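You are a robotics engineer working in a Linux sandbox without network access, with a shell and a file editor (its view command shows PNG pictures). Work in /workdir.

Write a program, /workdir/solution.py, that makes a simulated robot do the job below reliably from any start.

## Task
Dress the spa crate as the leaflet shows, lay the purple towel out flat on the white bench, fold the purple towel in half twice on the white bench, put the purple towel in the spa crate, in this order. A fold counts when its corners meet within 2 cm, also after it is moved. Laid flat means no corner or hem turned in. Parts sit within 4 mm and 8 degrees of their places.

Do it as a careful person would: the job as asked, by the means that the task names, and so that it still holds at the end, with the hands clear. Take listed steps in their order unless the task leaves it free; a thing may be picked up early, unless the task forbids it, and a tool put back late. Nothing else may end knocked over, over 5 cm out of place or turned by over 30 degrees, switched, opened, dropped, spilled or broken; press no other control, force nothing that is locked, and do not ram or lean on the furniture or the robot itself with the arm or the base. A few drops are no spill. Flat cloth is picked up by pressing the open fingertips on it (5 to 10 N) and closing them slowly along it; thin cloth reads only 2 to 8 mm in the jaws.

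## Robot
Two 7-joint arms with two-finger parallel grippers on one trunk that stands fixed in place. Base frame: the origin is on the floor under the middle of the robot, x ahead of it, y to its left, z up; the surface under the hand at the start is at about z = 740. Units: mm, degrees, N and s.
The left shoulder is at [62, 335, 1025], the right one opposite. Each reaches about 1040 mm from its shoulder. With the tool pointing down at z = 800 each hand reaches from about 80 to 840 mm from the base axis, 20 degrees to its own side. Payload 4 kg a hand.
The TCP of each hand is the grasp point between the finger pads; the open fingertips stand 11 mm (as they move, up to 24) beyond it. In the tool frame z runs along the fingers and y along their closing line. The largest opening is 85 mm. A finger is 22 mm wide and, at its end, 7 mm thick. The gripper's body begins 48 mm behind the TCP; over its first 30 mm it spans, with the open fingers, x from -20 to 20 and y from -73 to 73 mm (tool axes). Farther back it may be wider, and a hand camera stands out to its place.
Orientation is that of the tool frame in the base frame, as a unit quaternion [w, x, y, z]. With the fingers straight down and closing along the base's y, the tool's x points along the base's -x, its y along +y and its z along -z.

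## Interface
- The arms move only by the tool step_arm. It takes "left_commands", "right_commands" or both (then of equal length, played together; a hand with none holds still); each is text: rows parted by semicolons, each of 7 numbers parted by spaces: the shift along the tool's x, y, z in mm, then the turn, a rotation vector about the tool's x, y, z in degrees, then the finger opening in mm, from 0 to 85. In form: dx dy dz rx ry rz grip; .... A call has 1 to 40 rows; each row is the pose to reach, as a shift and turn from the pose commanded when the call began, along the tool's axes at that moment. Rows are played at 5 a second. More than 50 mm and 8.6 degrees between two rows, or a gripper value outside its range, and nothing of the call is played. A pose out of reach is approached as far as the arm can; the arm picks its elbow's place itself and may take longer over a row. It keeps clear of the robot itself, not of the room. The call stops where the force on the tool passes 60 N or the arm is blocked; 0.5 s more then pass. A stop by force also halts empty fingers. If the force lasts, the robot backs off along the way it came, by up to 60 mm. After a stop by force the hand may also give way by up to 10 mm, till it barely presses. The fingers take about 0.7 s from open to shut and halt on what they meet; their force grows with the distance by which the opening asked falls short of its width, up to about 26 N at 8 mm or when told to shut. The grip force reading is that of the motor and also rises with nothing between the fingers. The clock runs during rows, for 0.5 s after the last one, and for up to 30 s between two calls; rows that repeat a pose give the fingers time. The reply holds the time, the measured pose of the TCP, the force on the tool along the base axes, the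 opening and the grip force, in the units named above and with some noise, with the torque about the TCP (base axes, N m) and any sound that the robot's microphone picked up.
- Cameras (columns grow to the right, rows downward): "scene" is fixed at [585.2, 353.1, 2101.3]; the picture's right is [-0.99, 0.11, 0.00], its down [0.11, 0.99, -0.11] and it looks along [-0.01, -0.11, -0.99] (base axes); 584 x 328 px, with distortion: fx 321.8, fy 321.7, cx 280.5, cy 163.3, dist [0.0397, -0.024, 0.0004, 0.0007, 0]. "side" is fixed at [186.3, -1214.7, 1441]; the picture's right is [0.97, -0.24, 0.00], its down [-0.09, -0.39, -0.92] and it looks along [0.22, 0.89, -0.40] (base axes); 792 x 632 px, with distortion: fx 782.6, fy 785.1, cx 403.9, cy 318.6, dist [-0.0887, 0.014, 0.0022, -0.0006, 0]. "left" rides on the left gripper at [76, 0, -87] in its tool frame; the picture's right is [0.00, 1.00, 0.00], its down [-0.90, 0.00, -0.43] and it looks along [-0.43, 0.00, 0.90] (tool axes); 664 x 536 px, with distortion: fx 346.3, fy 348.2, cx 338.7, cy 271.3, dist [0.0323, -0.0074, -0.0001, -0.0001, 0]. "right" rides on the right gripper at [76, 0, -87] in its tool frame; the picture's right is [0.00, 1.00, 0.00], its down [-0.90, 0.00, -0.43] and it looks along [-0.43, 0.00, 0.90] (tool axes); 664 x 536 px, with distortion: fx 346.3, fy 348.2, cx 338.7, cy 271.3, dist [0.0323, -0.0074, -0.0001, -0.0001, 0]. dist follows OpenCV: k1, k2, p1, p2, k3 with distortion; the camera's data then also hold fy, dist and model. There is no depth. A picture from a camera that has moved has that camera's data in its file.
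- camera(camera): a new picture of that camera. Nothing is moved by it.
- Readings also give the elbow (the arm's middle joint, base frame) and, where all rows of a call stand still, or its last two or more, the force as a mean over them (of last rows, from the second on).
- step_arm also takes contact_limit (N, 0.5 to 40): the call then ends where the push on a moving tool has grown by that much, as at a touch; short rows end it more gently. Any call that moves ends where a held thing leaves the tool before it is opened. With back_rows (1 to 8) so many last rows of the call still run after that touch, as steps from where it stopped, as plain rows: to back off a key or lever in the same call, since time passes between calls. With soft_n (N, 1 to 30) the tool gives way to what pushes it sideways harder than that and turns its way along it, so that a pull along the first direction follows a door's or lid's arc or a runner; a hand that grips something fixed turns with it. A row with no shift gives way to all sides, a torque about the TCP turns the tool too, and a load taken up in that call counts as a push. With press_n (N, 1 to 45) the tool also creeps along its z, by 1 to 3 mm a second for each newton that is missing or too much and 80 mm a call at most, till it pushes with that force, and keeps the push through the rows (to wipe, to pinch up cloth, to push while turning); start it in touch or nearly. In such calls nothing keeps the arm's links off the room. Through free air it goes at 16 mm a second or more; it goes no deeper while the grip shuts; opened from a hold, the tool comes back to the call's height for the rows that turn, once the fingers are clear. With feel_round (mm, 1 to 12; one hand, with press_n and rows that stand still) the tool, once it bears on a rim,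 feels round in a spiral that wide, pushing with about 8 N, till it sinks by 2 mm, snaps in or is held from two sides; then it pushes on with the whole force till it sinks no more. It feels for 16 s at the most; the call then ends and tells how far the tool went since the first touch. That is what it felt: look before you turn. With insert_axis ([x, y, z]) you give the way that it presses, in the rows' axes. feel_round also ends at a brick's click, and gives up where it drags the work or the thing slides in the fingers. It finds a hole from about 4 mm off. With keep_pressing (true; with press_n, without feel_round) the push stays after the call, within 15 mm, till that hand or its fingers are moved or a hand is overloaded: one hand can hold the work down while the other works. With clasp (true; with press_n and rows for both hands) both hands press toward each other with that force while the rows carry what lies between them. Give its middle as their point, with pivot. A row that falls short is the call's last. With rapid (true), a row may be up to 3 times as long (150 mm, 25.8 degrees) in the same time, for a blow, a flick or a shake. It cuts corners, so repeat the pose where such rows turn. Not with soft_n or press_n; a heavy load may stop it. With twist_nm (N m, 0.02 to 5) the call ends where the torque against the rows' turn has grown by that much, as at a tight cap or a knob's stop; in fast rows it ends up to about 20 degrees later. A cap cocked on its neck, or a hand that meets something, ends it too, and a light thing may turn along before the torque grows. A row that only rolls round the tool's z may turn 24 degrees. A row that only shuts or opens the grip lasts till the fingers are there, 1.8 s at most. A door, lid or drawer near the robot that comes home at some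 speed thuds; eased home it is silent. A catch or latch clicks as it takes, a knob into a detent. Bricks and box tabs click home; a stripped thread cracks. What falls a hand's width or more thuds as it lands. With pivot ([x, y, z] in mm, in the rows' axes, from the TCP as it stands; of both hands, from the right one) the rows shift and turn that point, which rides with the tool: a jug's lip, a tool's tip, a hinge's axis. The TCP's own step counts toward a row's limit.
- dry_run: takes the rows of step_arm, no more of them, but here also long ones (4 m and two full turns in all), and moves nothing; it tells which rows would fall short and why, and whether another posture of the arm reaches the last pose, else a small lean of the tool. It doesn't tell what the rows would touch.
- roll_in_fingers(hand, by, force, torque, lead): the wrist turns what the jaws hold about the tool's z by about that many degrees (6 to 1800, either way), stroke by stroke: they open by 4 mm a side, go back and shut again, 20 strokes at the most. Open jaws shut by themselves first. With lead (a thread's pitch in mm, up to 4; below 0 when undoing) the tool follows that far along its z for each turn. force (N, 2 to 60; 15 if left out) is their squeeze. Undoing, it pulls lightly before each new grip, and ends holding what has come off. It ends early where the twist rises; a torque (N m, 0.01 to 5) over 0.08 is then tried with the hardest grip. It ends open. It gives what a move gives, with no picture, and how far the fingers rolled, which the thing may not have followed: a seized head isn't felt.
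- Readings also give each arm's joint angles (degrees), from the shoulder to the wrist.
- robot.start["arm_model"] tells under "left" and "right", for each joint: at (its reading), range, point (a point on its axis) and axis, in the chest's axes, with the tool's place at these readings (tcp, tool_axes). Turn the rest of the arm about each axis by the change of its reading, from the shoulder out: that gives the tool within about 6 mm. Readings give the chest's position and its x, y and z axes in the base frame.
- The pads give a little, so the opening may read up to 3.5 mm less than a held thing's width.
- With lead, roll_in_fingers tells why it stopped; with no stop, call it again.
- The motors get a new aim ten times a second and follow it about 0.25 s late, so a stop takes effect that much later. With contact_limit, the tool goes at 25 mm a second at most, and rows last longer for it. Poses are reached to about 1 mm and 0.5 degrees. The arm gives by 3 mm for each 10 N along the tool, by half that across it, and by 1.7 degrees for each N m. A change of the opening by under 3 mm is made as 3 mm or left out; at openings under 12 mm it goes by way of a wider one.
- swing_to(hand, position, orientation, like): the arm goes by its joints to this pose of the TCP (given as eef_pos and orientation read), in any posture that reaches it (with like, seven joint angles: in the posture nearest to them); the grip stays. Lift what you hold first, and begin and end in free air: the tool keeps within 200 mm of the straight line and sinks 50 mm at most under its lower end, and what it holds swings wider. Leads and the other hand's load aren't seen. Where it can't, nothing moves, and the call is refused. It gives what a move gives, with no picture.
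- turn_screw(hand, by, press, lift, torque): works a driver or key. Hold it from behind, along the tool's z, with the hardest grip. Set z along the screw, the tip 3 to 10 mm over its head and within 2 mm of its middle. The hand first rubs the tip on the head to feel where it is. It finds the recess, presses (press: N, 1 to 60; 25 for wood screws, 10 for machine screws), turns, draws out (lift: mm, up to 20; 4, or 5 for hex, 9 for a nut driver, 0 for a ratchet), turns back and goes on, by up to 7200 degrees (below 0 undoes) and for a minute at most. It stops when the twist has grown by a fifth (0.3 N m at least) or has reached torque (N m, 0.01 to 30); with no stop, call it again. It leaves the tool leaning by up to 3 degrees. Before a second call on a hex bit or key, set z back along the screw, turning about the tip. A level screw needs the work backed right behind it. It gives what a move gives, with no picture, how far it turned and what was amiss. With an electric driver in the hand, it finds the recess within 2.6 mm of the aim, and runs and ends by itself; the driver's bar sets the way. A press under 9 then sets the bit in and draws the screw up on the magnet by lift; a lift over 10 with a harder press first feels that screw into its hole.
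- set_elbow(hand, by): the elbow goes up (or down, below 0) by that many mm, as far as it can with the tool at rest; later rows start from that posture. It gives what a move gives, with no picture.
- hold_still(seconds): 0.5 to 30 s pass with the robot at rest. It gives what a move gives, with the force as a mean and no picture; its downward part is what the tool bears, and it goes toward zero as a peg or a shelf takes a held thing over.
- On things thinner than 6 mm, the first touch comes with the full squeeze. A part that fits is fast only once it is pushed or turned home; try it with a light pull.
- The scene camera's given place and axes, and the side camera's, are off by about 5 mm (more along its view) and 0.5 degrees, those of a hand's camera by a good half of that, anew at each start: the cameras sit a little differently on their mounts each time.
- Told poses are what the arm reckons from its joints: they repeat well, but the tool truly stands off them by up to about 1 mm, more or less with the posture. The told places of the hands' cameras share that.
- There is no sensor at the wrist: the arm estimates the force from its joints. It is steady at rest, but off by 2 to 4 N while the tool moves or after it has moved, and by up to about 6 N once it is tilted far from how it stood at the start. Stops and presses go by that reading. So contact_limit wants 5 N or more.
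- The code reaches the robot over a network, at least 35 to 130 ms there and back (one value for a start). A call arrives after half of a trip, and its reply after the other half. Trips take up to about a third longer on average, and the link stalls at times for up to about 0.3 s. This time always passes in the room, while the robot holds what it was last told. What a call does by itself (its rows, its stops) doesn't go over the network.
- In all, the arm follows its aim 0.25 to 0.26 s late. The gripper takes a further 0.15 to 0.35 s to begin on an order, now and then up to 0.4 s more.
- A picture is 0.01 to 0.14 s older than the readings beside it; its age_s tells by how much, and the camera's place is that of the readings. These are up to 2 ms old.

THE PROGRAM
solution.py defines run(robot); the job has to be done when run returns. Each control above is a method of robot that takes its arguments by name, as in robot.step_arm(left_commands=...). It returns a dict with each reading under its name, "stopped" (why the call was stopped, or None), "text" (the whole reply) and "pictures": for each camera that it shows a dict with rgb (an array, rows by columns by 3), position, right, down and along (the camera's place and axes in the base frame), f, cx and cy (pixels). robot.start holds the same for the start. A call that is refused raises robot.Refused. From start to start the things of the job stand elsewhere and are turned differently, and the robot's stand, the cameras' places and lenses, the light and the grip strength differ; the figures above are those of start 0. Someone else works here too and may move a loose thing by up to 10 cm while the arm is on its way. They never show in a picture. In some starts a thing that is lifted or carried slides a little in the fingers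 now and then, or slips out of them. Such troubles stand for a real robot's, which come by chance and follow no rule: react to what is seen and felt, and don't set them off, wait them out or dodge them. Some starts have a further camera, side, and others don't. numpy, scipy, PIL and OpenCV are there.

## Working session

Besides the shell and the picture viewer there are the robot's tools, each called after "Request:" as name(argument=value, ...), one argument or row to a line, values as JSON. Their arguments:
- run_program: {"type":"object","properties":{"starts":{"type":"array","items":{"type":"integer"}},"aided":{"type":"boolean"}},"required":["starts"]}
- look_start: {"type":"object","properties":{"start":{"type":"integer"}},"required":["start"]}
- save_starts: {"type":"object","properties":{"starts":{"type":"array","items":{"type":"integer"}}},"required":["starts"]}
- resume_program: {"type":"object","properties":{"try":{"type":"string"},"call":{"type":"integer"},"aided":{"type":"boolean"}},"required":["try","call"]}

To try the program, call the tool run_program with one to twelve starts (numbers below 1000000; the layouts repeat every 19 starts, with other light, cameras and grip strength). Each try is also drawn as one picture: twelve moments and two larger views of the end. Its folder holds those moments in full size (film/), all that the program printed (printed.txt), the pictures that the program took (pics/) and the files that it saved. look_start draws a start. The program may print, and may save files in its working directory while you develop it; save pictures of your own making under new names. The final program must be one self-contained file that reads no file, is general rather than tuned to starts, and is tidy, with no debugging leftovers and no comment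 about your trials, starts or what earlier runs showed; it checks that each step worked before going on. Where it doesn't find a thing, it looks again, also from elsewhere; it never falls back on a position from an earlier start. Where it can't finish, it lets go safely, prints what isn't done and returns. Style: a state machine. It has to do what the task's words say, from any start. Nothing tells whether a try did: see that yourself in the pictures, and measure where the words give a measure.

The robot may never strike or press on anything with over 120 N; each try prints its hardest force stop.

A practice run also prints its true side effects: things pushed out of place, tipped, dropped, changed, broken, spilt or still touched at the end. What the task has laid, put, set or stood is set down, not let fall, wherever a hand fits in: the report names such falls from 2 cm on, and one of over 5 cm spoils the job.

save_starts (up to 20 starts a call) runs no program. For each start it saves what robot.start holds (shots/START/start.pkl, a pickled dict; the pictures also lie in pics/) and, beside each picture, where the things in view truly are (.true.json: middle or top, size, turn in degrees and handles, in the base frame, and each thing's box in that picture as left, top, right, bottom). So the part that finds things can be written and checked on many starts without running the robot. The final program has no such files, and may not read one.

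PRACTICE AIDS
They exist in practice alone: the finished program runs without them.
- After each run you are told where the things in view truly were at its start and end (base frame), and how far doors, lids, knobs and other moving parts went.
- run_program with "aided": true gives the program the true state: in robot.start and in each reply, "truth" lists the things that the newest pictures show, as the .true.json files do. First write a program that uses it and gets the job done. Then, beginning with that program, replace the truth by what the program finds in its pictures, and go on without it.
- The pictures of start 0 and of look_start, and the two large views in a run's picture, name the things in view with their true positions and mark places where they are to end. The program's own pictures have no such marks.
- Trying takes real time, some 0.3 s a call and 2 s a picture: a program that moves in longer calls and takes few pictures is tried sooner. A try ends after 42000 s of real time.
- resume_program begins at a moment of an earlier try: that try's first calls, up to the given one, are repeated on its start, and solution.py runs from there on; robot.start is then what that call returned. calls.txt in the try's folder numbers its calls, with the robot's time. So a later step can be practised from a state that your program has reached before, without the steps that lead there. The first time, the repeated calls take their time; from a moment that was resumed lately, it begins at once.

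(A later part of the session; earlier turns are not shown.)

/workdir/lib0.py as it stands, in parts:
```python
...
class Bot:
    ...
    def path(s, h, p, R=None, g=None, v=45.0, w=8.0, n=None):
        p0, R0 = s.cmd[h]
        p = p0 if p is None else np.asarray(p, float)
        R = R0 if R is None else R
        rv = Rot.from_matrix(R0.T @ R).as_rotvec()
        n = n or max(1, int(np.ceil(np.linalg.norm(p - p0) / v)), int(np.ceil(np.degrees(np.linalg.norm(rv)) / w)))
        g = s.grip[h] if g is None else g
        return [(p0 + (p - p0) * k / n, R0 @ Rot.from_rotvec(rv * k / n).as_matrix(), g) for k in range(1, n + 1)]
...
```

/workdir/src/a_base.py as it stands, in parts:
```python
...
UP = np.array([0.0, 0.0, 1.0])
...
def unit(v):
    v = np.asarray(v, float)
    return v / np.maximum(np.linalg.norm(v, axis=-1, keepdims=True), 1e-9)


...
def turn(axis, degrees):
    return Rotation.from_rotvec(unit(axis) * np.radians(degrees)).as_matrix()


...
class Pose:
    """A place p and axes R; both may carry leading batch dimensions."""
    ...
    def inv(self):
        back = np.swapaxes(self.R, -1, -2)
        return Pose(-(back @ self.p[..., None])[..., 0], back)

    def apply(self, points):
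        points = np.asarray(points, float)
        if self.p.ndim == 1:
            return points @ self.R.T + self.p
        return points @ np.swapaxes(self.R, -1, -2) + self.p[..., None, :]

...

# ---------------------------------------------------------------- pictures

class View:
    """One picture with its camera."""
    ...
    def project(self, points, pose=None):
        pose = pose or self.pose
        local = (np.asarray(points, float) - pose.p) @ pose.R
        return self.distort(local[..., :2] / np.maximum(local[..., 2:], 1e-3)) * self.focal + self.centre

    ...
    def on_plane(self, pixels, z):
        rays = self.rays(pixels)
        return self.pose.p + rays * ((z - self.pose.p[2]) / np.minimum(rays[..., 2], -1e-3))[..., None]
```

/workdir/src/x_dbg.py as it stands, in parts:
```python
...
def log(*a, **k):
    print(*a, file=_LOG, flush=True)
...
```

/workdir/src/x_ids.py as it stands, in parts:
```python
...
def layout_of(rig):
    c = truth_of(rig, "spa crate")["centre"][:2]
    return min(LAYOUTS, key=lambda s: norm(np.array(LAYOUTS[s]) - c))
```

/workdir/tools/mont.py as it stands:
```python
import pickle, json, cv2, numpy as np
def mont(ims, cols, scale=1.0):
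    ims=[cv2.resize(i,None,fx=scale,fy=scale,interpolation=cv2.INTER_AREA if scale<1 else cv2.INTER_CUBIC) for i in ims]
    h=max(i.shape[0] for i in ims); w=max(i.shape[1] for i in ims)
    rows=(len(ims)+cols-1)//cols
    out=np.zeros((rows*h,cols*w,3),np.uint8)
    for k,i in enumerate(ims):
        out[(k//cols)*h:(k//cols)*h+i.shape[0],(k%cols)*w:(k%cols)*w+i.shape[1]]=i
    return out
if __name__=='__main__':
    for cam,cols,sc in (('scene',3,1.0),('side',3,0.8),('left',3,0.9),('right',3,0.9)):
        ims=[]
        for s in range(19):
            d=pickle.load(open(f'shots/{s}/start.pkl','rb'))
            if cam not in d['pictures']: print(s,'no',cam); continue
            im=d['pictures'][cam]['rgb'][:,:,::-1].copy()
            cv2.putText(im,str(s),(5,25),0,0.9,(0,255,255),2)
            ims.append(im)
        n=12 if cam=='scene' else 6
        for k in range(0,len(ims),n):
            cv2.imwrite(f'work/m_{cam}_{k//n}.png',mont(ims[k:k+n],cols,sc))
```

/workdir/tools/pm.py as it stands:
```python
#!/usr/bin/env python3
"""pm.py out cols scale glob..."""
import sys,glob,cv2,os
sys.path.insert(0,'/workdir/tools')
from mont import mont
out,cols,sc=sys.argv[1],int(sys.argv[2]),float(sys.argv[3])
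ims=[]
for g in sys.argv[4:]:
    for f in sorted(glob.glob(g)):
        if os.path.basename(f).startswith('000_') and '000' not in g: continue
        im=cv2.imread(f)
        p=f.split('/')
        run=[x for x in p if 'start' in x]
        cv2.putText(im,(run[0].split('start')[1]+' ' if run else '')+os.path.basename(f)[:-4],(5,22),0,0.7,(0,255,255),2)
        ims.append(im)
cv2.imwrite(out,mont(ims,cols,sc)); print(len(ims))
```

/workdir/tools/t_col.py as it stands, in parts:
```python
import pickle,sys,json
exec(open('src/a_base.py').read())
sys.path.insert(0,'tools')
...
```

```bash
cd /workdir; ls runs; cat runs/005_start0/log.txt runs/005_start3/log.txt
```

```text
002_start3
003_start0
004_start0
004_start1
004_start2
004_start3
005_start0
005_start10
005_start13
005_start15
005_start3
005_start5
005_start6
005_start8
layout 0 var 0 depth 2.0
canon t=9.0 real=22 left [439.8, 500.2, 1149.9] F [-2.1, 0.0, 0.6] open 85.2 0.0 q [-18.0, 3.0, 8.0, 87.0, -2.0, 76.0, 6.0] sw 0.0
canon t=16.6 real=43 right [329.8, -60.4, 1050.5] F [0.0, 1.7, -0.6] open 85.2 0.0 q [46.0, 4.0, 2.0, 103.0, -0.0, 63.0, 0.0] sw 0.0
   towel  {'centre': [573.0, 425.0, 761.0], 'top_z': 805.0, 'own_corners': [[469.0, 380.0, 745.0], [573.0, 347.0, 745.0], [685.0, 324.0, 746.0], [488.0, 408.0, 794.0]], 'lies_open': 0.28}
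pinch pose left [672. 342. 746.] (np.float64(-53.39199632270913), 0, np.float64(46.74623654545627))
pressed t=22.1 real=76 left [672.2, 341.9, 768.1] F [-2.1, 0.9, 8.6] open 30.7 1.1 q [-5.0, 57.0, -8.0, 67.0, 8.0, 56.0, 50.0] sw 9.0
shut t=30.0 real=183 left [672.3, 340.7, 769.1] F [-1.9, -1.3, 7.9] open 4.8 2.8 q [-5.0, 57.0, -8.0, 67.0, 8.0, 56.0, 50.0] sw 9.0
hang t=33.9 real=222 left [556.3, 366.9, 974.4] F [-1.2, -1.1, 0.3] open 0.0 21.1 q [-2.0, 23.0, -0.0, 91.0, 5.0, 57.0, 22.0] sw 0.0 stopped in row 6 (left hand): the held thing left the tool; the commanded pose is now the 
   towel hang {'centre': [571.0, 423.0, 761.0], 'top_z': 804.0, 'own_corners': [[469.0, 380.0, 745.0], [572.0, 348.0, 744.0], [659.0, 303.0, 743.0], [489.0, 405.0, 793.0]], 'lies_open': 0.27}
laid t=40.3 real=242 left [629.7, 640.0, 774.4] F [-0.8, 0.2, 0.0] open 0.0 21.1 q [-25.0, 61.0, 9.0, 56.0, -9.0, 63.0, 4.0] sw -6.0
   towel kite {'centre': [571.0, 423.0, 761.0], 'top_z': 804.0, 'own_corners': [[469.0, 380.0, 745.0], [572.0, 348.0, 744.0], [659.0, 303.0, 743.0], [489.0, 405.0, 793.0]], 'lies_open': 0.27}
pinch pose left [647. 321. 743.] (np.float64(-57.22301780999675), 0, np.float64(50.600331096272065))
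pinch pose right [489. 389. 745.] (np.float64(23.611558269427178), 35, np.float64(13.005662348908402))
pressed t=52.5 real=296 left [648.1, 321.7, 767.2] F [-1.5, -0.8, 5.5] open 30.0 0.1 q [-6.0, 55.0, -14.0, 74.0, 14.0, 53.0, 47.0] sw 12.0
pressed t=52.5 real=296 right [477.2, 384.1, 768.5] F [0.5, -0.2, 3.2] open 30.5 0.9 q [73.0, 73.0, 15.0, 41.0, 16.0, 43.0, -57.0] sw 12.0
shut t=61.3 real=383 left [648.5, 320.6, 767.8] F [-2.5, -1.3, 4.7] open 6.5 5.4 q [-6.0, 55.0, -14.0, 74.0, 14.0, 53.0, 46.0] sw 12.0
shut t=61.3 real=383 right [476.7, 383.6, 769.0] F [0.0, 1.2, 2.4] open 6.5 4.2 q [73.0, 73.0, 15.0, 40.0, 16.0, 44.0, -57.0] sw 12.0
tri t=67.3 real=433 left [489.1, 668.3, 1001.4] F [-2.2, -1.4, 0.0] open 5.5 3.4 q [-27.0, 28.0, 16.0, 80.0, -5.0, 64.0, -13.0] sw -6.0
tri t=67.3 real=433 right [267.7, 352.8, 999.9] F [0.5, 2.1, -0.6] open 3.6 25.8 q [77.0, 39.0, -2.0, 66.0, 16.0, 48.0, -31.0] sw -3.0
   towel tri {'centre': [378.0, 511.0, 874.0], 'top_z': 988.0, 'own_corners': [[266.0, 350.0, 988.0], [379.0, 386.0, 743.0], [504.0, 689.0, 985.0], [411.0, 459.0, 887.0]], 'lies_open': 0.31}
stretch t=68.8 real=448 left [494.3, 676.5, 1000.2] F [-2.8, -1.4, 1.2] open 5.5 3.3 q [-27.0, 29.0, 16.0, 78.0, -5.0, 65.0, -12.0] sw -6.0
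stretch t=68.8 real=448 right [267.8, 352.8, 1000.0] F [-0.2, 2.4, -1.0] open 3.6 25.6 q [77.0, 39.0, -2.0, 66.0, 16.0, 48.0, -31.0] sw -3.0
stretch t=70.0 real=458 left [500.5, 684.2, 1000.5] F [-1.6, -0.9, -0.2] open 5.5 3.7 q [-28.0, 30.0, 16.0, 76.0, -6.0, 66.0, -12.0] sw -9.0
stretch t=70.0 real=459 right [267.8, 352.8, 1000.0] F [-0.3, 2.4, -1.1] open 3.6 25.7 q [77.0, 39.0, -2.0, 66.0, 16.0, 48.0, -31.0] sw -3.0
stretch t=71.4 real=470 left [506.1, 692.7, 1000.6] F [-1.9, -0.6, 0.3] open 5.5 3.6 q [-29.0, 32.0, 16.0, 73.0, -6.0, 66.0, -12.0] sw -9.0
stretch t=71.4 real=470 right [267.8, 352.7, 1000.0] F [-0.7, 2.5, -1.5] open 3.6 26.3 q [77.0, 39.0, -2.0, 66.0, 16.0, 48.0, -31.0] sw -3.0
stretch t=72.7 real=483 left [512.3, 700.4, 1000.6] F [-1.2, -0.5, 0.4] open 5.5 3.4 q [-29.0, 33.0, 16.0, 71.0, -6.0, 68.0, -11.0] sw -9.0
stretch t=72.7 real=483 right [267.8, 352.8, 1000.0] F [-0.8, 2.6, -1.4] open 3.6 25.4 q [77.0, 39.0, -2.0, 66.0, 16.0, 48.0, -31.0] sw -3.0
   towel tri {'centre': [388.0, 528.0, 888.0], 'top_z': 988.0, 'own_corners': [[266.0, 350.0, 988.0], [307.0, 471.0, 743.0], [527.0, 722.0, 985.0], [441.0, 475.0, 906.0]], 'lies_open': 0.31}
layout 3 var 1 depth 3.5
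canon t=7.3 real=19 left [440.1, 500.3, 1150.4] F [-2.9, 0.6, 0.8] open 85.1 0.1 q [-32.0, 3.0, -7.0, 86.0, -1.0, 76.0, 5.0] sw 3.0
canon t=15.2 real=39 right [330.2, -59.9, 1049.7] F [-0.4, 0.7, 0.7] open 85.1 0.0 q [38.0, 4.0, -7.0, 103.0, 0.0, 63.0, -0.0] sw -3.0
   towel  {'centre': [633.0, 405.0, 759.0], 'top_z': 800.0, 'own_corners': [[519.0, 386.0, 745.0], [604.0, 336.0, 744.0], [734.0, 266.0, 743.0], [549.0, 428.0, 800.0]], 'lies_open': 0.29}
pinch pose left [728. 277. 743.] (np.float64(27.888866641485905), 0, np.float64(18.47104836457413))
pressed t=20.9 real=64 left [729.1, 276.2, 766.5] F [-3.3, -0.7, 6.7] open 40.8 1.3 q [2.0, 66.0, -7.0, 48.0, 7.0, 67.0, -36.0] sw 9.0
shut t=24.3 real=104 left [729.4, 277.5, 768.5] F [-3.4, 0.5, 4.9] open 1.6 23.2 q [2.0, 65.0, -7.0, 48.0, 7.0, 66.0, -36.0] sw 9.0
hang t=29.5 real=158 left [359.1, 408.3, 1230.5] F [-1.1, 1.0, -0.7] open 1.6 23.1 q [-9.0, -16.0, -3.0, 91.0, 9.0, 82.0, -24.0] sw 0.0
   towel hang {'centre': [355.0, 415.0, 934.0], 'top_z': 1209.0, 'own_corners': [[373.0, 449.0, 745.0], [269.0, 409.0, 808.0], [368.0, 413.0, 1209.0], [376.0, 383.0, 937.0]], 'lies_open': 0.13}
laid t=34.4 real=206 left [633.7, 639.6, 776.3] F [-1.8, 0.5, 1.7] open 1.6 23.5 q [-27.0, 61.0, 4.0, 56.0, -4.0, 63.0, 1.0] sw 0.0
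   towel kite {'centre': [451.0, 474.0, 754.0], 'top_z': 795.0, 'own_corners': [[374.0, 444.0, 743.0], [315.0, 411.0, 745.0], [637.0, 631.0, 750.0], [469.0, 430.0, 758.0]], 'lies_open': 0.36}
pinch pose left [626. 627. 750.] (np.float64(-250.1075576443748), 0, np.float64(33.88329025522154))
pinch pose right [374. 444. 743.] (np.float64(90.0), 30, np.float64(15.235374721154244))
pressed t=45.8 real=270 left [626.2, 627.1, 767.4] F [-2.8, -0.4, 8.7] open 40.8 1.5 q [-20.0, 61.0, 17.0, 60.0, -17.0, 62.0, -72.0] sw -12.0
pressed t=45.8 real=270 right [375.6, 434.1, 774.4] F [-0.4, -1.1, 8.0] open 40.8 1.2 q [58.0, 71.0, -17.0, 43.0, 2.0, 39.0, 30.0] sw -18.0
shut t=53.2 real=375 left [624.4, 626.7, 769.1] F [-6.9, -0.4, 9.4] open 8.0 8.9 q [-20.0, 61.0, 18.0, 59.0, -17.0, 63.0, -72.0] sw -12.0
shut t=53.2 real=375 right [379.3, 434.5, 776.4] F [2.4, 1.1, 7.9] open 10.4 24.2 q [57.0, 71.0, -17.0, 43.0, 2.0, 39.0, 30.0] sw -18.0
tri t=56.7 real=403 left [535.3, 653.7, 935.9] F [-2.2, 0.1, 0.5] open 0.0 20.1 q [-27.0, 37.0, 10.0, 76.0, -5.0, 62.0, -36.0] sw -6.0 stopped in row 7 (left hand): the held thing left the tool; the commanded pose is now the 
tri t=56.7 real=403 right [304.3, 380.1, 936.1] F [-0.6, 0.1, -0.7] open 9.1 21.3 q [72.0, 47.0, 0.0, 63.0, 3.0, 41.0, -7.0] sw -3.0 stopped in row 7 (left hand): the held thing left the tool; the commanded pose is now the 
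   towel tri {'centre': [333.0, 407.0, 832.0], 'top_z': 926.0, 'own_corners': [[282.0, 430.0, 843.0], [261.0, 410.0, 907.0], [493.0, 508.0, 748.0], [338.0, 374.0, 817.0]], 'lies_open': 0.24}
stretch t=58.6 real=418 left [540.9, 661.7, 935.7] F [-2.0, -0.5, 0.7] open 0.0 20.0 q [-28.0, 38.0, 10.0, 73.0, -5.0, 63.0, -36.0] sw -6.0
stretch t=58.6 real=418 right [304.6, 380.0, 936.1] F [-0.4, 0.2, -0.5] open 9.1 21.4 q [72.0, 47.0, 0.0, 63.0, 3.0, 41.0, -7.0] sw -3.0
stretch t=60.5 real=432 left [546.9, 670.0, 935.7] F [-2.2, -1.3, 1.6] open 0.0 20.7 q [-28.0, 39.0, 10.0, 71.0, -5.0, 64.0, -36.0] sw -6.0
stretch t=60.5 real=432 right [304.6, 379.9, 936.1] F [-0.7, -0.2, -0.7] open 9.1 21.5 q [72.0, 47.0, 0.0, 63.0, 3.0, 41.0, -7.0] sw -3.0
stretch t=62.3 real=444 left [552.0, 678.2, 936.1] F [-2.0, -1.7, 0.4] open 0.0 20.1 q [-29.0, 40.0, 11.0, 69.0, -6.0, 65.0, -35.0] sw -6.0
stretch t=62.3 real=444 right [304.6, 380.0, 936.1] F [-0.6, -0.1, -0.6] open 9.1 21.4 q [72.0, 47.0, 0.0, 63.0, 3.0, 41.0, -7.0] sw -3.0
stretch t=64.1 real=456 left [558.1, 686.5, 935.6] F [-2.5, -1.9, 2.3] open 0.0 20.0 q [-29.0, 42.0, 11.0, 66.0, -6.0, 66.0, -35.0] sw -6.0
stretch t=64.1 real=456 right [304.7, 380.0, 936.1] F [-0.9, -0.2, -0.6] open 9.1 21.7 q [72.0, 47.0, 0.0, 63.0, 3.0, 41.0, -7.0] sw -3.0
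   towel tri {'centre': [333.0, 407.0, 832.0], 'top_z': 926.0, 'own_corners': [[282.0, 431.0, 843.0], [262.0, 410.0, 907.0], [493.0, 508.0, 748.0], [338.0, 374.0, 817.0]], 'lies_open': 0.24}
```

```bash
cd /workdir; for s in 5 6 8 10 13 15; do echo == $s; grep -E "^(layout|pressed|shut|hang|   towel hang)" runs/005_start$s/log.txt | cut -c1-220 | sed 's/ q \[.*sw [-0-9.]*//' | head -7; done; tools/pm.py work/a.png 4 0.6 runs/005_start{3,5,6,8,10,13,15}/o_1.png runs/005_start0/o_0.png; tools/pm.py work/b.png 4 0.55 runs/005_start{0,3,5,6}/pics/*_side.png
```

```text
== 5
layout 5 var 1 depth 2.0
pressed t=21.1 real=64 left [644.5, 353.0, 766.1] F [-1.5, -0.6, 5.7] open 40.5 0.7
shut t=24.7 real=105 left [644.8, 353.8, 767.4] F [-1.2, 0.2, 4.4] open 3.2 23.3
hang t=29.8 real=166 left [359.6, 411.8, 1230.8] F [-2.4, -1.3, -0.7] open 3.2 23.4
   towel hang {'centre': [368.0, 425.0, 968.0], 'top_z': 1221.0, 'own_corners': [[306.0, 468.0, 743.0], [370.0, 330.0, 849.0], [369.0, 416.0, 1209.0], [384.0, 369.0, 960.0]], 'lies_open': 0.11}
pressed t=46.0 real=281 left [656.6, 628.9, 832.1] F [-0.3, 0.1, 0.2] open 40.5 0.2 right hand out of reach, approached as far as the arm can: row 3 (row 3: joint 4
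pressed t=46.0 real=281 right [404.4, 332.2, 900.6] F [0.5, 0.9, -0.9] open 40.0 0.0 right hand out of reach, approached as far as the arm can: row 3 (row 3: joint 4
== 6
layout 6 var 0 depth 3.5
pressed t=21.9 real=69 left [715.9, 379.3, 767.0] F [-0.3, -0.6, 4.2] open 30.4 0.9
shut t=30.1 real=174 left [716.0, 378.9, 767.8] F [0.7, -0.5, 3.0] open 5.0 10.4
hang t=35.3 real=238 left [360.2, 410.1, 1230.6] F [3.2, -1.6, -2.7] open 4.0 8.8
   towel hang {'centre': [338.0, 402.0, 967.0], 'top_z': 1226.0, 'own_corners': [[324.0, 368.0, 743.0], [377.0, 454.0, 832.0], [380.0, 424.0, 1226.0], [369.0, 438.0, 957.0]], 'lies_open': 0.12}
pressed t=52.5 real=340 left [625.6, 644.4, 763.5] F [0.3, -2.1, 1.9] open 30.0 0.7 right hand out of reach, approached as far as the arm can: row 7 (row 7: joint 4 at
pressed t=52.5 real=340 right [405.8, 351.8, 856.3] F [-0.3, -1.2, 1.8] open 30.4 0.1 right hand out of reach, approached as far as the arm can: row 7 (row 7: joint 
== 8
layout 8 var 0 depth 2.0
pressed t=22.5 real=71 left [679.2, 324.9, 766.3] F [-1.8, 0.4, 6.0] open 29.9 0.8
shut t=30.5 real=170 left [680.0, 325.0, 767.1] F [-0.8, 0.0, 6.3] open 5.9 4.7
hang t=35.5 real=224 left [360.9, 407.6, 1231.9] F [-0.6, -0.3, -0.7] open 3.3 26.8
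   towel hang {'centre': [347.0, 404.0, 960.0], 'top_z': 1225.0, 'own_corners': [[296.0, 414.0, 743.0], [366.0, 321.0, 830.0], [385.0, 421.0, 1225.0], [372.0, 339.0, 972.0]], 'lies_open': 0.11}
pressed t=51.6 real=321 left [629.6, 640.8, 766.7] F [-1.3, 1.6, 4.8] open 29.7 0.3
pressed t=51.6 real=321 right [328.9, 413.0, 771.4] F [0.8, -0.7, 3.8] open 29.9 0.1
== 10
layout 10 var 0 depth 3.5
pressed t=21.9 real=68 left [743.3, 388.5, 767.5] F [-1.4, 0.4, 7.1] open 30.1 0.9
shut t=25.6 real=119 left [743.4, 388.2, 768.5] F [-1.4, 0.1, 5.4] open 4.0 23.6
hang t=30.9 real=183 left [359.9, 409.9, 1230.7] F [-0.2, 2.4, -0.5] open 0.0 19.2 stopped in row 16 (left hand): the held thing left the tool; the commanded pose is 
   towel hang {'centre': [369.0, 413.0, 766.0], 'top_z': 827.0, 'own_corners': [[461.0, 367.0, 745.0], [356.0, 392.0, 743.0], [407.0, 341.0, 743.0], [398.0, 416.0, 768.0]], 'lies_open': 0.22}
pressed t=45.4 real=250 left [394.3, 330.3, 775.2] F [-0.8, 2.8, 4.8] open 30.4 0.5 stops so far: 2, the hardest at 78 N stopped in row 8 (left hand): the force on th
pressed t=45.4 real=250 right [454.4, 296.9, 832.7] F [-3.4, 1.2, 0.3] open 29.4 0.0 stops so far: 2, the hardest at 78 N stopped in row 8 (left hand): the force on
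== 13
layout 13 var 1 depth 2.0
pressed t=21.5 real=66 left [759.8, 410.5, 766.2] F [-0.4, 0.6, 4.4] open 40.5 0.7
shut t=24.9 real=107 left [759.7, 411.2, 767.8] F [0.3, 1.6, 0.6] open 2.9 24.2
hang t=30.2 real=167 left [359.8, 410.4, 1229.3] F [0.8, 0.8, -0.5] open 2.9 23.0
   towel hang {'centre': [359.0, 414.0, 948.0], 'top_z': 1211.0, 'own_corners': [[368.0, 413.0, 746.0], [320.0, 347.0, 820.0], [368.0, 415.0, 1211.0], [362.0, 387.0, 951.0]], 'lies_open': 0.13}
pressed t=45.4 real=282 left [631.5, 637.2, 768.0] F [-0.7, -1.3, 5.5] open 40.5 1.8
pressed t=45.4 real=282 right [399.1, 415.9, 768.6] F [-0.9, 1.2, 2.9] open 40.5 0.0
== 15
layout 15 var 1 depth 3.5
pressed t=21.8 real=67 left [699.4, 304.3, 766.0] F [1.1, 1.6, 6.2] open 40.5 0.3
shut t=24.8 real=106 left [699.9, 305.4, 767.6] F [1.5, 3.1, 5.2] open 2.4 34.8
hang t=30.5 real=171 left [360.7, 409.4, 1229.1] F [-0.2, 1.8, -0.7] open 2.4 34.7
   towel hang {'centre': [374.0, 425.0, 951.0], 'top_z': 1214.0, 'own_corners': [[337.0, 424.0, 745.0], [411.0, 345.0, 823.0], [370.0, 415.0, 1212.0], [405.0, 387.0, 952.0]], 'lies_open': 0.12}
pressed t=46.4 real=274 left [634.1, 643.3, 830.0] F [0.5, -1.0, -0.5] open 39.6 0.1 right hand out of reach, approached as far as the arm can: row 3 (row 3: joint 4 at
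pressed t=46.4 real=274 right [339.0, 337.3, 905.2] F [-0.9, -1.4, -0.5] open 39.6 0.1 right hand out of reach, approached as far as the arm can: row 3 (row 3: join
8
12
```

View /workdir/work/a.png

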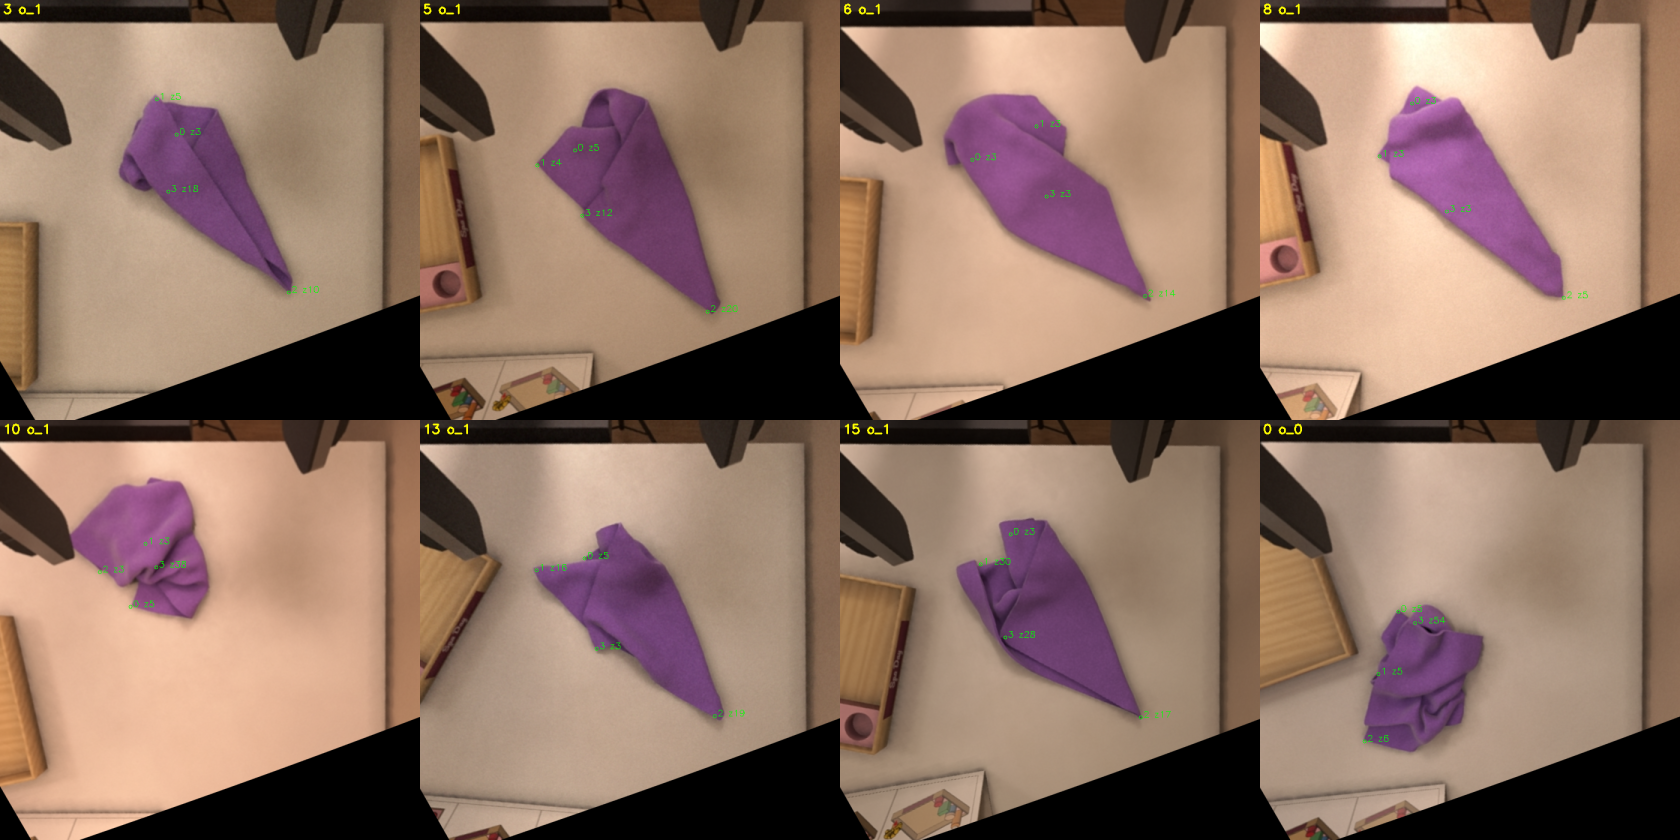

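View /workdir/work/b.png

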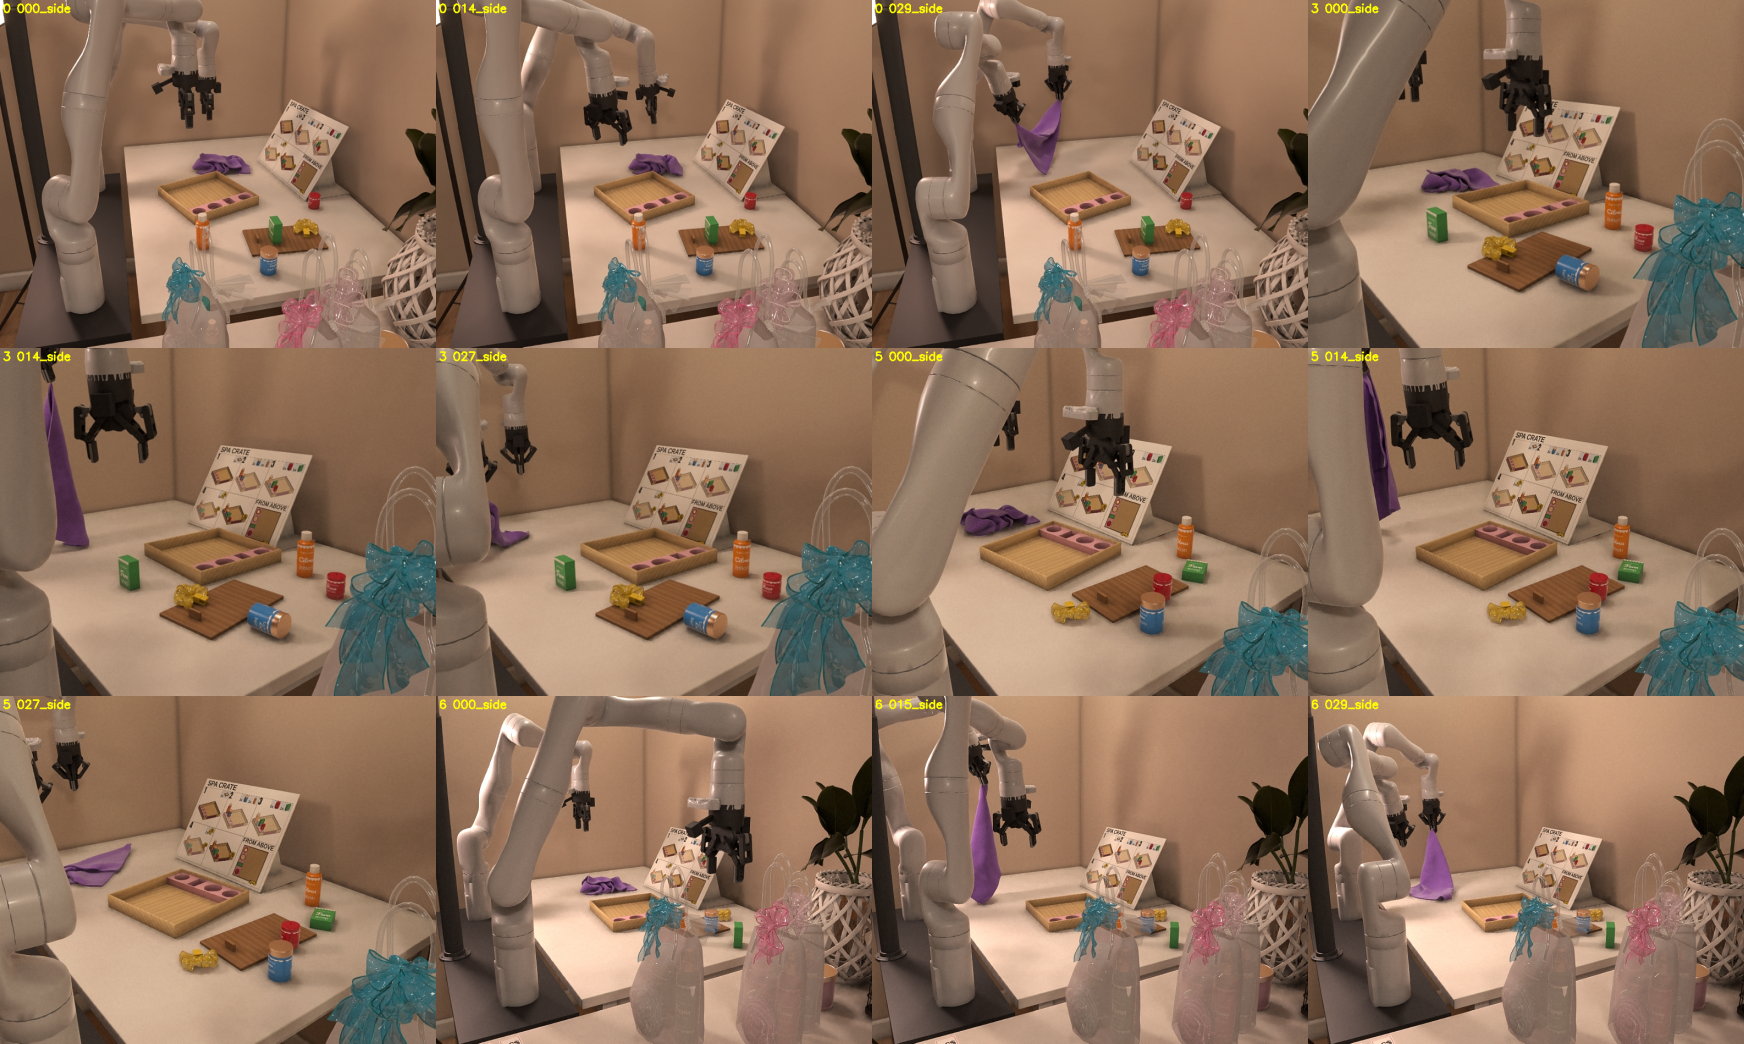

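```bash
cd /workdir; python3 - <<'E'
import cv2,sys,glob
sys.path.insert(0,'tools')
from mont import mont
ims=[]
for s in (3,5,13,15,0,6,8,10):
    f=sorted(glob.glob(f'runs/005_start{s}/pics/*_left.png'))[2]
    im=cv2.imread(f)[200:420,230:450].copy(); im=(255*(im/255.)**0.7).astype('uint8'); cv2.putText(im,str(s),(3,15),0,0.5,(0,255,255)); ims.append(im)
cv2.imwrite('work/a.png',mont(ims,4,1.6))
E
```

```text
(no output)
```

View /workdir/work/a.png

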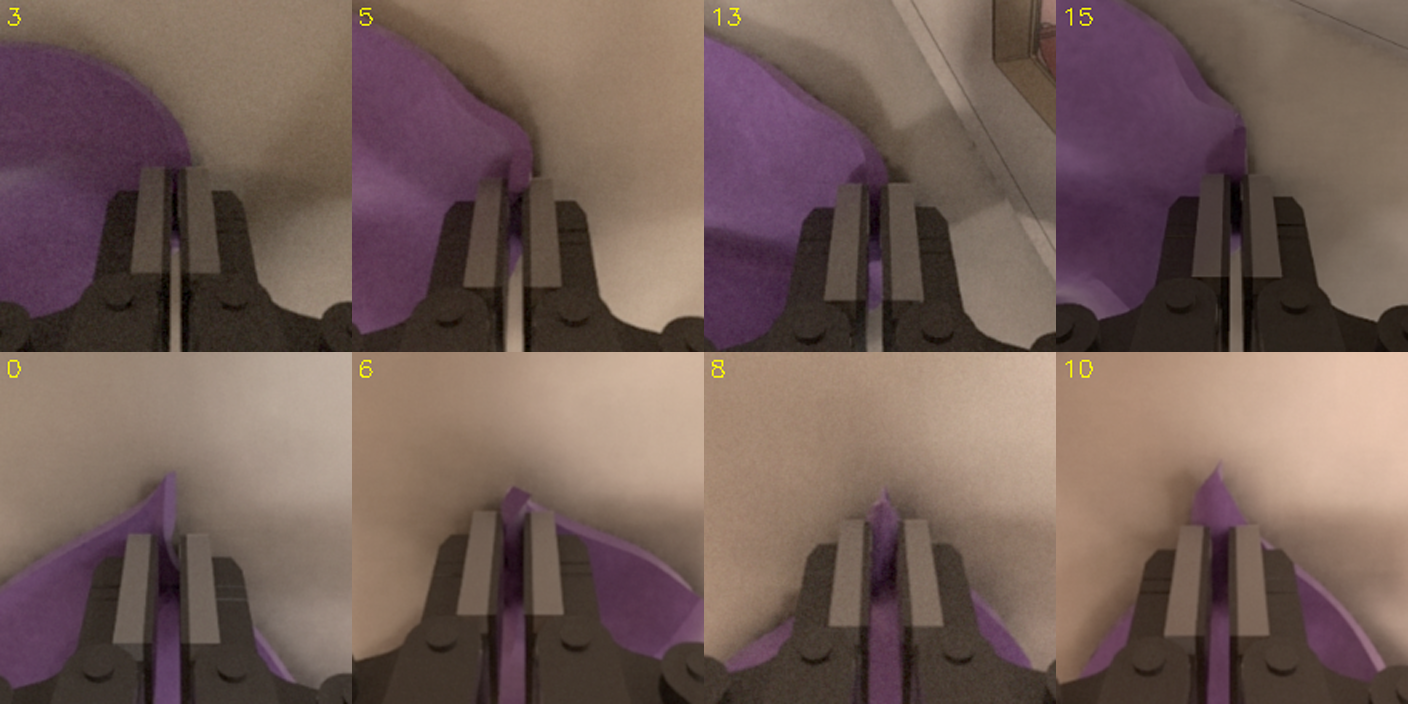

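Request:
save_starts(
  starts=[19,20,21,22,23,24,25,26,27,28,29,30,31,32,33,34,35,36,37],
)

```text
shots/19: start.pkl, pics/000_scene.true.json, pics/000_right.true.json, pics/000_left.true.json, pics/000_side.true.json
shots/20: start.pkl, pics/000_scene.true.json, pics/000_right.true.json, pics/000_left.true.json, pics/000_side.true.json
shots/21: start.pkl, pics/000_scene.true.json, pics/000_right.true.json, pics/000_left.true.json, pics/000_side.true.json
shots/22: start.pkl, pics/000_scene.true.json, pics/000_right.true.json, pics/000_left.true.json, pics/000_side.true.json
shots/23: start.pkl, pics/000_scene.true.json, pics/000_right.true.json, pics/000_left.true.json, pics/000_side.true.json
shots/24: start.pkl, pics/000_scene.true.json, pics/000_right.true.json, pics/000_left.true.json, pics/000_side.true.json
shots/25: start.pkl, pics/000_scene.true.json, pics/000_right.true.json, pics/000_left.true.json, pics/000_side.true.json
shots/26: start.pkl, pics/000_scene.true.json, pics/000_right.true.json, pics/000_left.true.json, pics/000_side.true.json
shots/27: start.pkl, pics/000_scene.true.json, pics/000_right.true.json, pics/000_left.true.json, pics/000_side.true.json
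shots/28: start.pkl, pics/000_scene.true.json, pics/000_right.true.json, pics/000_left.true.json, pics/000_side.true.json
shots/29: start.pkl, pics/000_scene.true.json, pics/000_right.true.json, pics/000_left.true.json, pics/000_side.true.json
shots/30: start.pkl, pics/000_scene.true.json, pics/000_right.true.json, pics/000_left.true.json, pics/000_side.true.json
shots/31: start.pkl, pics/000_scene.true.json, pics/000_right.true.json, pics/000_left.true.json, pics/000_side.true.json
shots/32: start.pkl, pics/000_scene.true.json, pics/000_right.true.json, pics/000_left.true.json, pics/000_side.true.json
shots/33: start.pkl, pics/000_scene.true.json, pics/000_right.true.json, pics/000_left.true.json, pics/000_side.true.json
shots/34: start.pkl, pics/000_scene.true.json, pics/000_right.true.json, pics/000_left.true.json, pics/000_side.true.json
shots/35: start.pkl, pics/000_scene.true.json, pics/000_right.true.json, pics/000_left.true.json, pics/000_side.true.json
shots/36: start.pkl, pics/000_scene.true.json, pics/000_right.true.json, pics/000_left.true.json, pics/000_side.true.json
shots/37: start.pkl, pics/000_scene.true.json, pics/000_right.true.json, pics/000_left.true.json, pics/000_side.true.json
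```

```bash
cd /workdir; python3 - <<'E'
import pickle, json, glob, cv2, sys, numpy as np
exec(open('src/a_base.py').read())
sys.path.insert(0,'tools')
from mont import mont
ims=[]
for s in range(38):
    d=pickle.load(open(f'shots/{s}/start.pkl','rb'))
    T={}
    for f in glob.glob(f'shots/{s}/pics/*.true.json'):
        for th in json.load(open(f))['things']: T[th['name']+('_top' if 'top' in th else '')]=th
    lf=T.get('spa crate leaflet',{})
    if s>=19 or s in (9,10): print(s,'side' in d['pictures'],T['white bench_top']['top'],'crate',T['spa crate']['centre'][:2],T['spa crate']['yaw'],'leaf',lf.get('centre'),lf.get('yaw'),d['pictures']['left']['f'],d['pictures']['scene']['f'],[ (n.split()[-1],T[n]['tilt']) for n in T if T[n].get('tilt',0)>5 and n.split()[-1] in('jar','bottle','soap','candle','bow') and 'gift' not in n])
    if s<19 and lf:
        a=np.radians(lf['yaw']); u=np.array([np.cos(a),np.sin(a),0]); b=np.array([-np.sin(a),np.cos(a),0])
        o=np.array(lf['centre'])
        X,Y=np.meshgrid(np.linspace(-230,230,310),np.linspace(165,-165,220))
        P=o+X[...,None]*u+Y[...,None]*(b*np.sin(np.radians(33))+UP*np.cos(np.radians(33)))-b*8
        best=None
        for c in ('side','scene'):
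            v=View(d['pictures'][c]); px=v.project(P).astype(np.float32)
            im=cv2.remap(v.rgb,px[...,0],px[...,1],cv2.INTER_CUBIC)[...,::-1].copy()
            r,bl=np.log(im[...,2]+4.)-np.log(im[...,1]+4.),np.log(im[...,0]+4.)-np.log(im[...,1]+4.)
            sc=(bl[110:]<-0.4).sum()
            if best is None or sc>best[0]: best=(sc,im)
        cv2.putText(best[1],str(s),(3,15),0,0.5,(0,255,255)); ims.append(best[1])
cv2.imwrite('work/a.png',mont(ims,5))
E
```

```text
9 True [588.0, 190.0, 740.0] crate [583.0, 104.0] -162.0 leaf None None 346.3 446.1 [('bow', 80)]
10 True [588.0, 190.0, 740.0] crate [634.0, 65.0] 102.0 leaf None None 346.3 446.1 [('bow', 80)]
19 True [588.0, 190.0, 740.0] crate [465.0, 143.0] 110.0 leaf [875.0, 261.0, 873.0] -84.0 346.3 446.1 [('bow', 80)]
20 True [588.0, 190.0, 740.0] crate [498.0, 94.0] 95.0 leaf None None 346.3 446.1 [('soap', 13), ('bow', 80)]
21 True [588.0, 190.0, 740.0] crate [526.0, 110.0] -108.0 leaf [852.0, 277.0, 873.0] -89.0 346.3 335.3 [('bow', 71)]
22 True [588.0, 190.0, 740.0] crate [651.0, 79.0] 90.0 leaf None None 346.3 244.8 [('jar', 90), ('bow', 80)]
23 True [588.0, 190.0, 740.0] crate [501.0, 67.0] -89.0 leaf None None 346.3 395.7 [('candle', 90), ('bow', 80)]
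24 True [588.0, 190.0, 740.0] crate [538.0, 99.0] -170.0 leaf None None 346.3 381.7 [('soap', 90), ('bow', 80)]
25 True [588.0, 190.0, 740.0] crate [567.0, 71.0] 86.0 leaf None None 346.3 378.0 [('bow', 80)]
26 True [588.0, 190.0, 740.0] crate [532.0, 115.0] 174.0 leaf None None 346.3 254.3 [('candle', 90), ('bow', 91)]
27 True [588.0, 190.0, 740.0] crate [499.0, 97.0] -168.0 leaf None None 346.3 247.2 [('candle', 90), ('bow', 80)]
28 True [588.0, 190.0, 740.0] crate [583.0, 104.0] -162.0 leaf None None 346.3 310.2 [('bow', 80)]
29 True [588.0, 190.0, 740.0] crate [634.0, 65.0] 102.0 leaf None None 346.3 279.7 [('bow', 80)]
30 True [588.0, 190.0, 740.0] crate [596.0, 105.0] -180.0 leaf [876.0, 78.0, 873.0] -97.0 346.3 307.7 [('bow', 80)]
31 True [588.0, 190.0, 740.0] crate [474.0, 116.0] 59.0 leaf None None 346.3 238.9 [('jar', 90), ('candle', 17), ('bow', 69)]
32 True [588.0, 190.0, 740.0] crate [438.0, 106.0] 150.0 leaf None None 346.3 379.7 [('bow', 80)]
33 True [588.0, 190.0, 740.0] crate [576.0, 108.0] -113.0 leaf None None 346.3 446.1 [('bow', 80)]
34 True [588.0, 190.0, 740.0] crate [540.0, 124.0] 170.0 leaf None None 346.3 399.7 [('candle', 90), ('bow', 80)]
35 True [588.0, 190.0, 740.0] crate [514.0, 129.0] 161.0 leaf [852.0, 267.0, 873.0] -93.0 346.3 378.9 [('bow', 98)]
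36 True [588.0, 190.0, 740.0] crate [592.0, 72.0] 89.0 leaf None None 346.3 446.1 [('bow', 78)]
37 True [588.0, 190.0, 740.0] crate [646.0, 136.0] 0.0 leaf None None 346.3 446.1 [('bottle', 90), ('bow', 89)]
```

View /workdir/work/a.png

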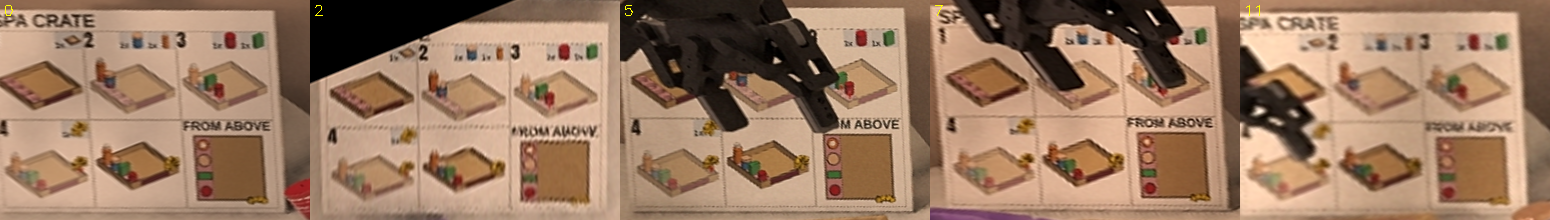

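```bash
cd /workdir; cat > tools/common.py <<'E'
import pickle, json, glob, sys, os, time
sys.path.insert(0,'/workdir/tools')
from mont import mont
for _f in sorted(glob.glob('/workdir/src/[a-w]_*.py')):
    exec(compile(open(_f).read(), _f, 'exec'))
def load(png):
    d=json.load(open(png[:-4]+'.json')); d['rgb']=cv2.imread(png)[...,::-1]
    return View(d)
def truth(s):
    T={}
    for f in glob.glob(f'/workdir/shots/{s%19}/pics/*.true.json')+glob.glob(f'/workdir/shots/{s%19+19}/pics/*.true.json'):
        for th in json.load(open(f))['things']: T.setdefault(th['name']+('_top' if 'top' in th else ''),th)
    return T
def bgr(v): return v.rgb[...,::-1].copy()
E
python3 - <<'E'
exec(open('/workdir/tools/common.py').read())
P='runs/003_start0/pics/'
def ray(n,x,y):
    v=load(P+n+'_left.png'); return v,[663-x,535-y]
o=Pose([875,261,740],turn(UP,-84)).inv()
for n,x,y,z in (('015',181,31,1005),('006',443,23,1005),('015',226,451,741),('010',74,452,741),('017',223,316,741),('010',578,401,741),('006',439,398,741),('008',441,280,741)):
    v,p=ray(n,x,y); w=v.on_plane(p,z); print(n,w.round(),o.apply(w).round())
# drawings on the plane
v=load(P+'010_left.png'); v2=load(P+'006_left.png')
a=np.array([0,-93,1.]); up=unit([0,135,264.]); nrm=np.cross([1,0,0],up)
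X,Y=np.meshgrid(np.arange(-220,220,.5),np.arange(305,-5,-.5))
ims=[]
for vv in (v,v2):
    Q=o.inv().apply(a+X[...,None]*[1,0,0]+Y[...,None]*up)
    px=vv.project(Q).astype(np.float32); ims.append(cv2.remap(bgr(vv),px[...,0],px[...,1],cv2.INTER_CUBIC))
cv2.imwrite('work/a.png',mont(ims,2,0.8))
E
```

```text
015 [ 931.  480. 1005.] [-212.   79.  265.]
006 [ 968.   50. 1005.] [219.  70. 265.]
015 [762. 459. 741.] [-209.  -92.    1.]
010 [762. 462. 741.] [-212.  -92.    1.]
017 [765. 460. 741.] [-210.  -89.    1.]
010 [806.  34. 741.] [218. -92.   1.]
006 [807.  38. 741.] [215. -91.   1.]
008 [808.  38. 741.] [215. -90.   1.]
```

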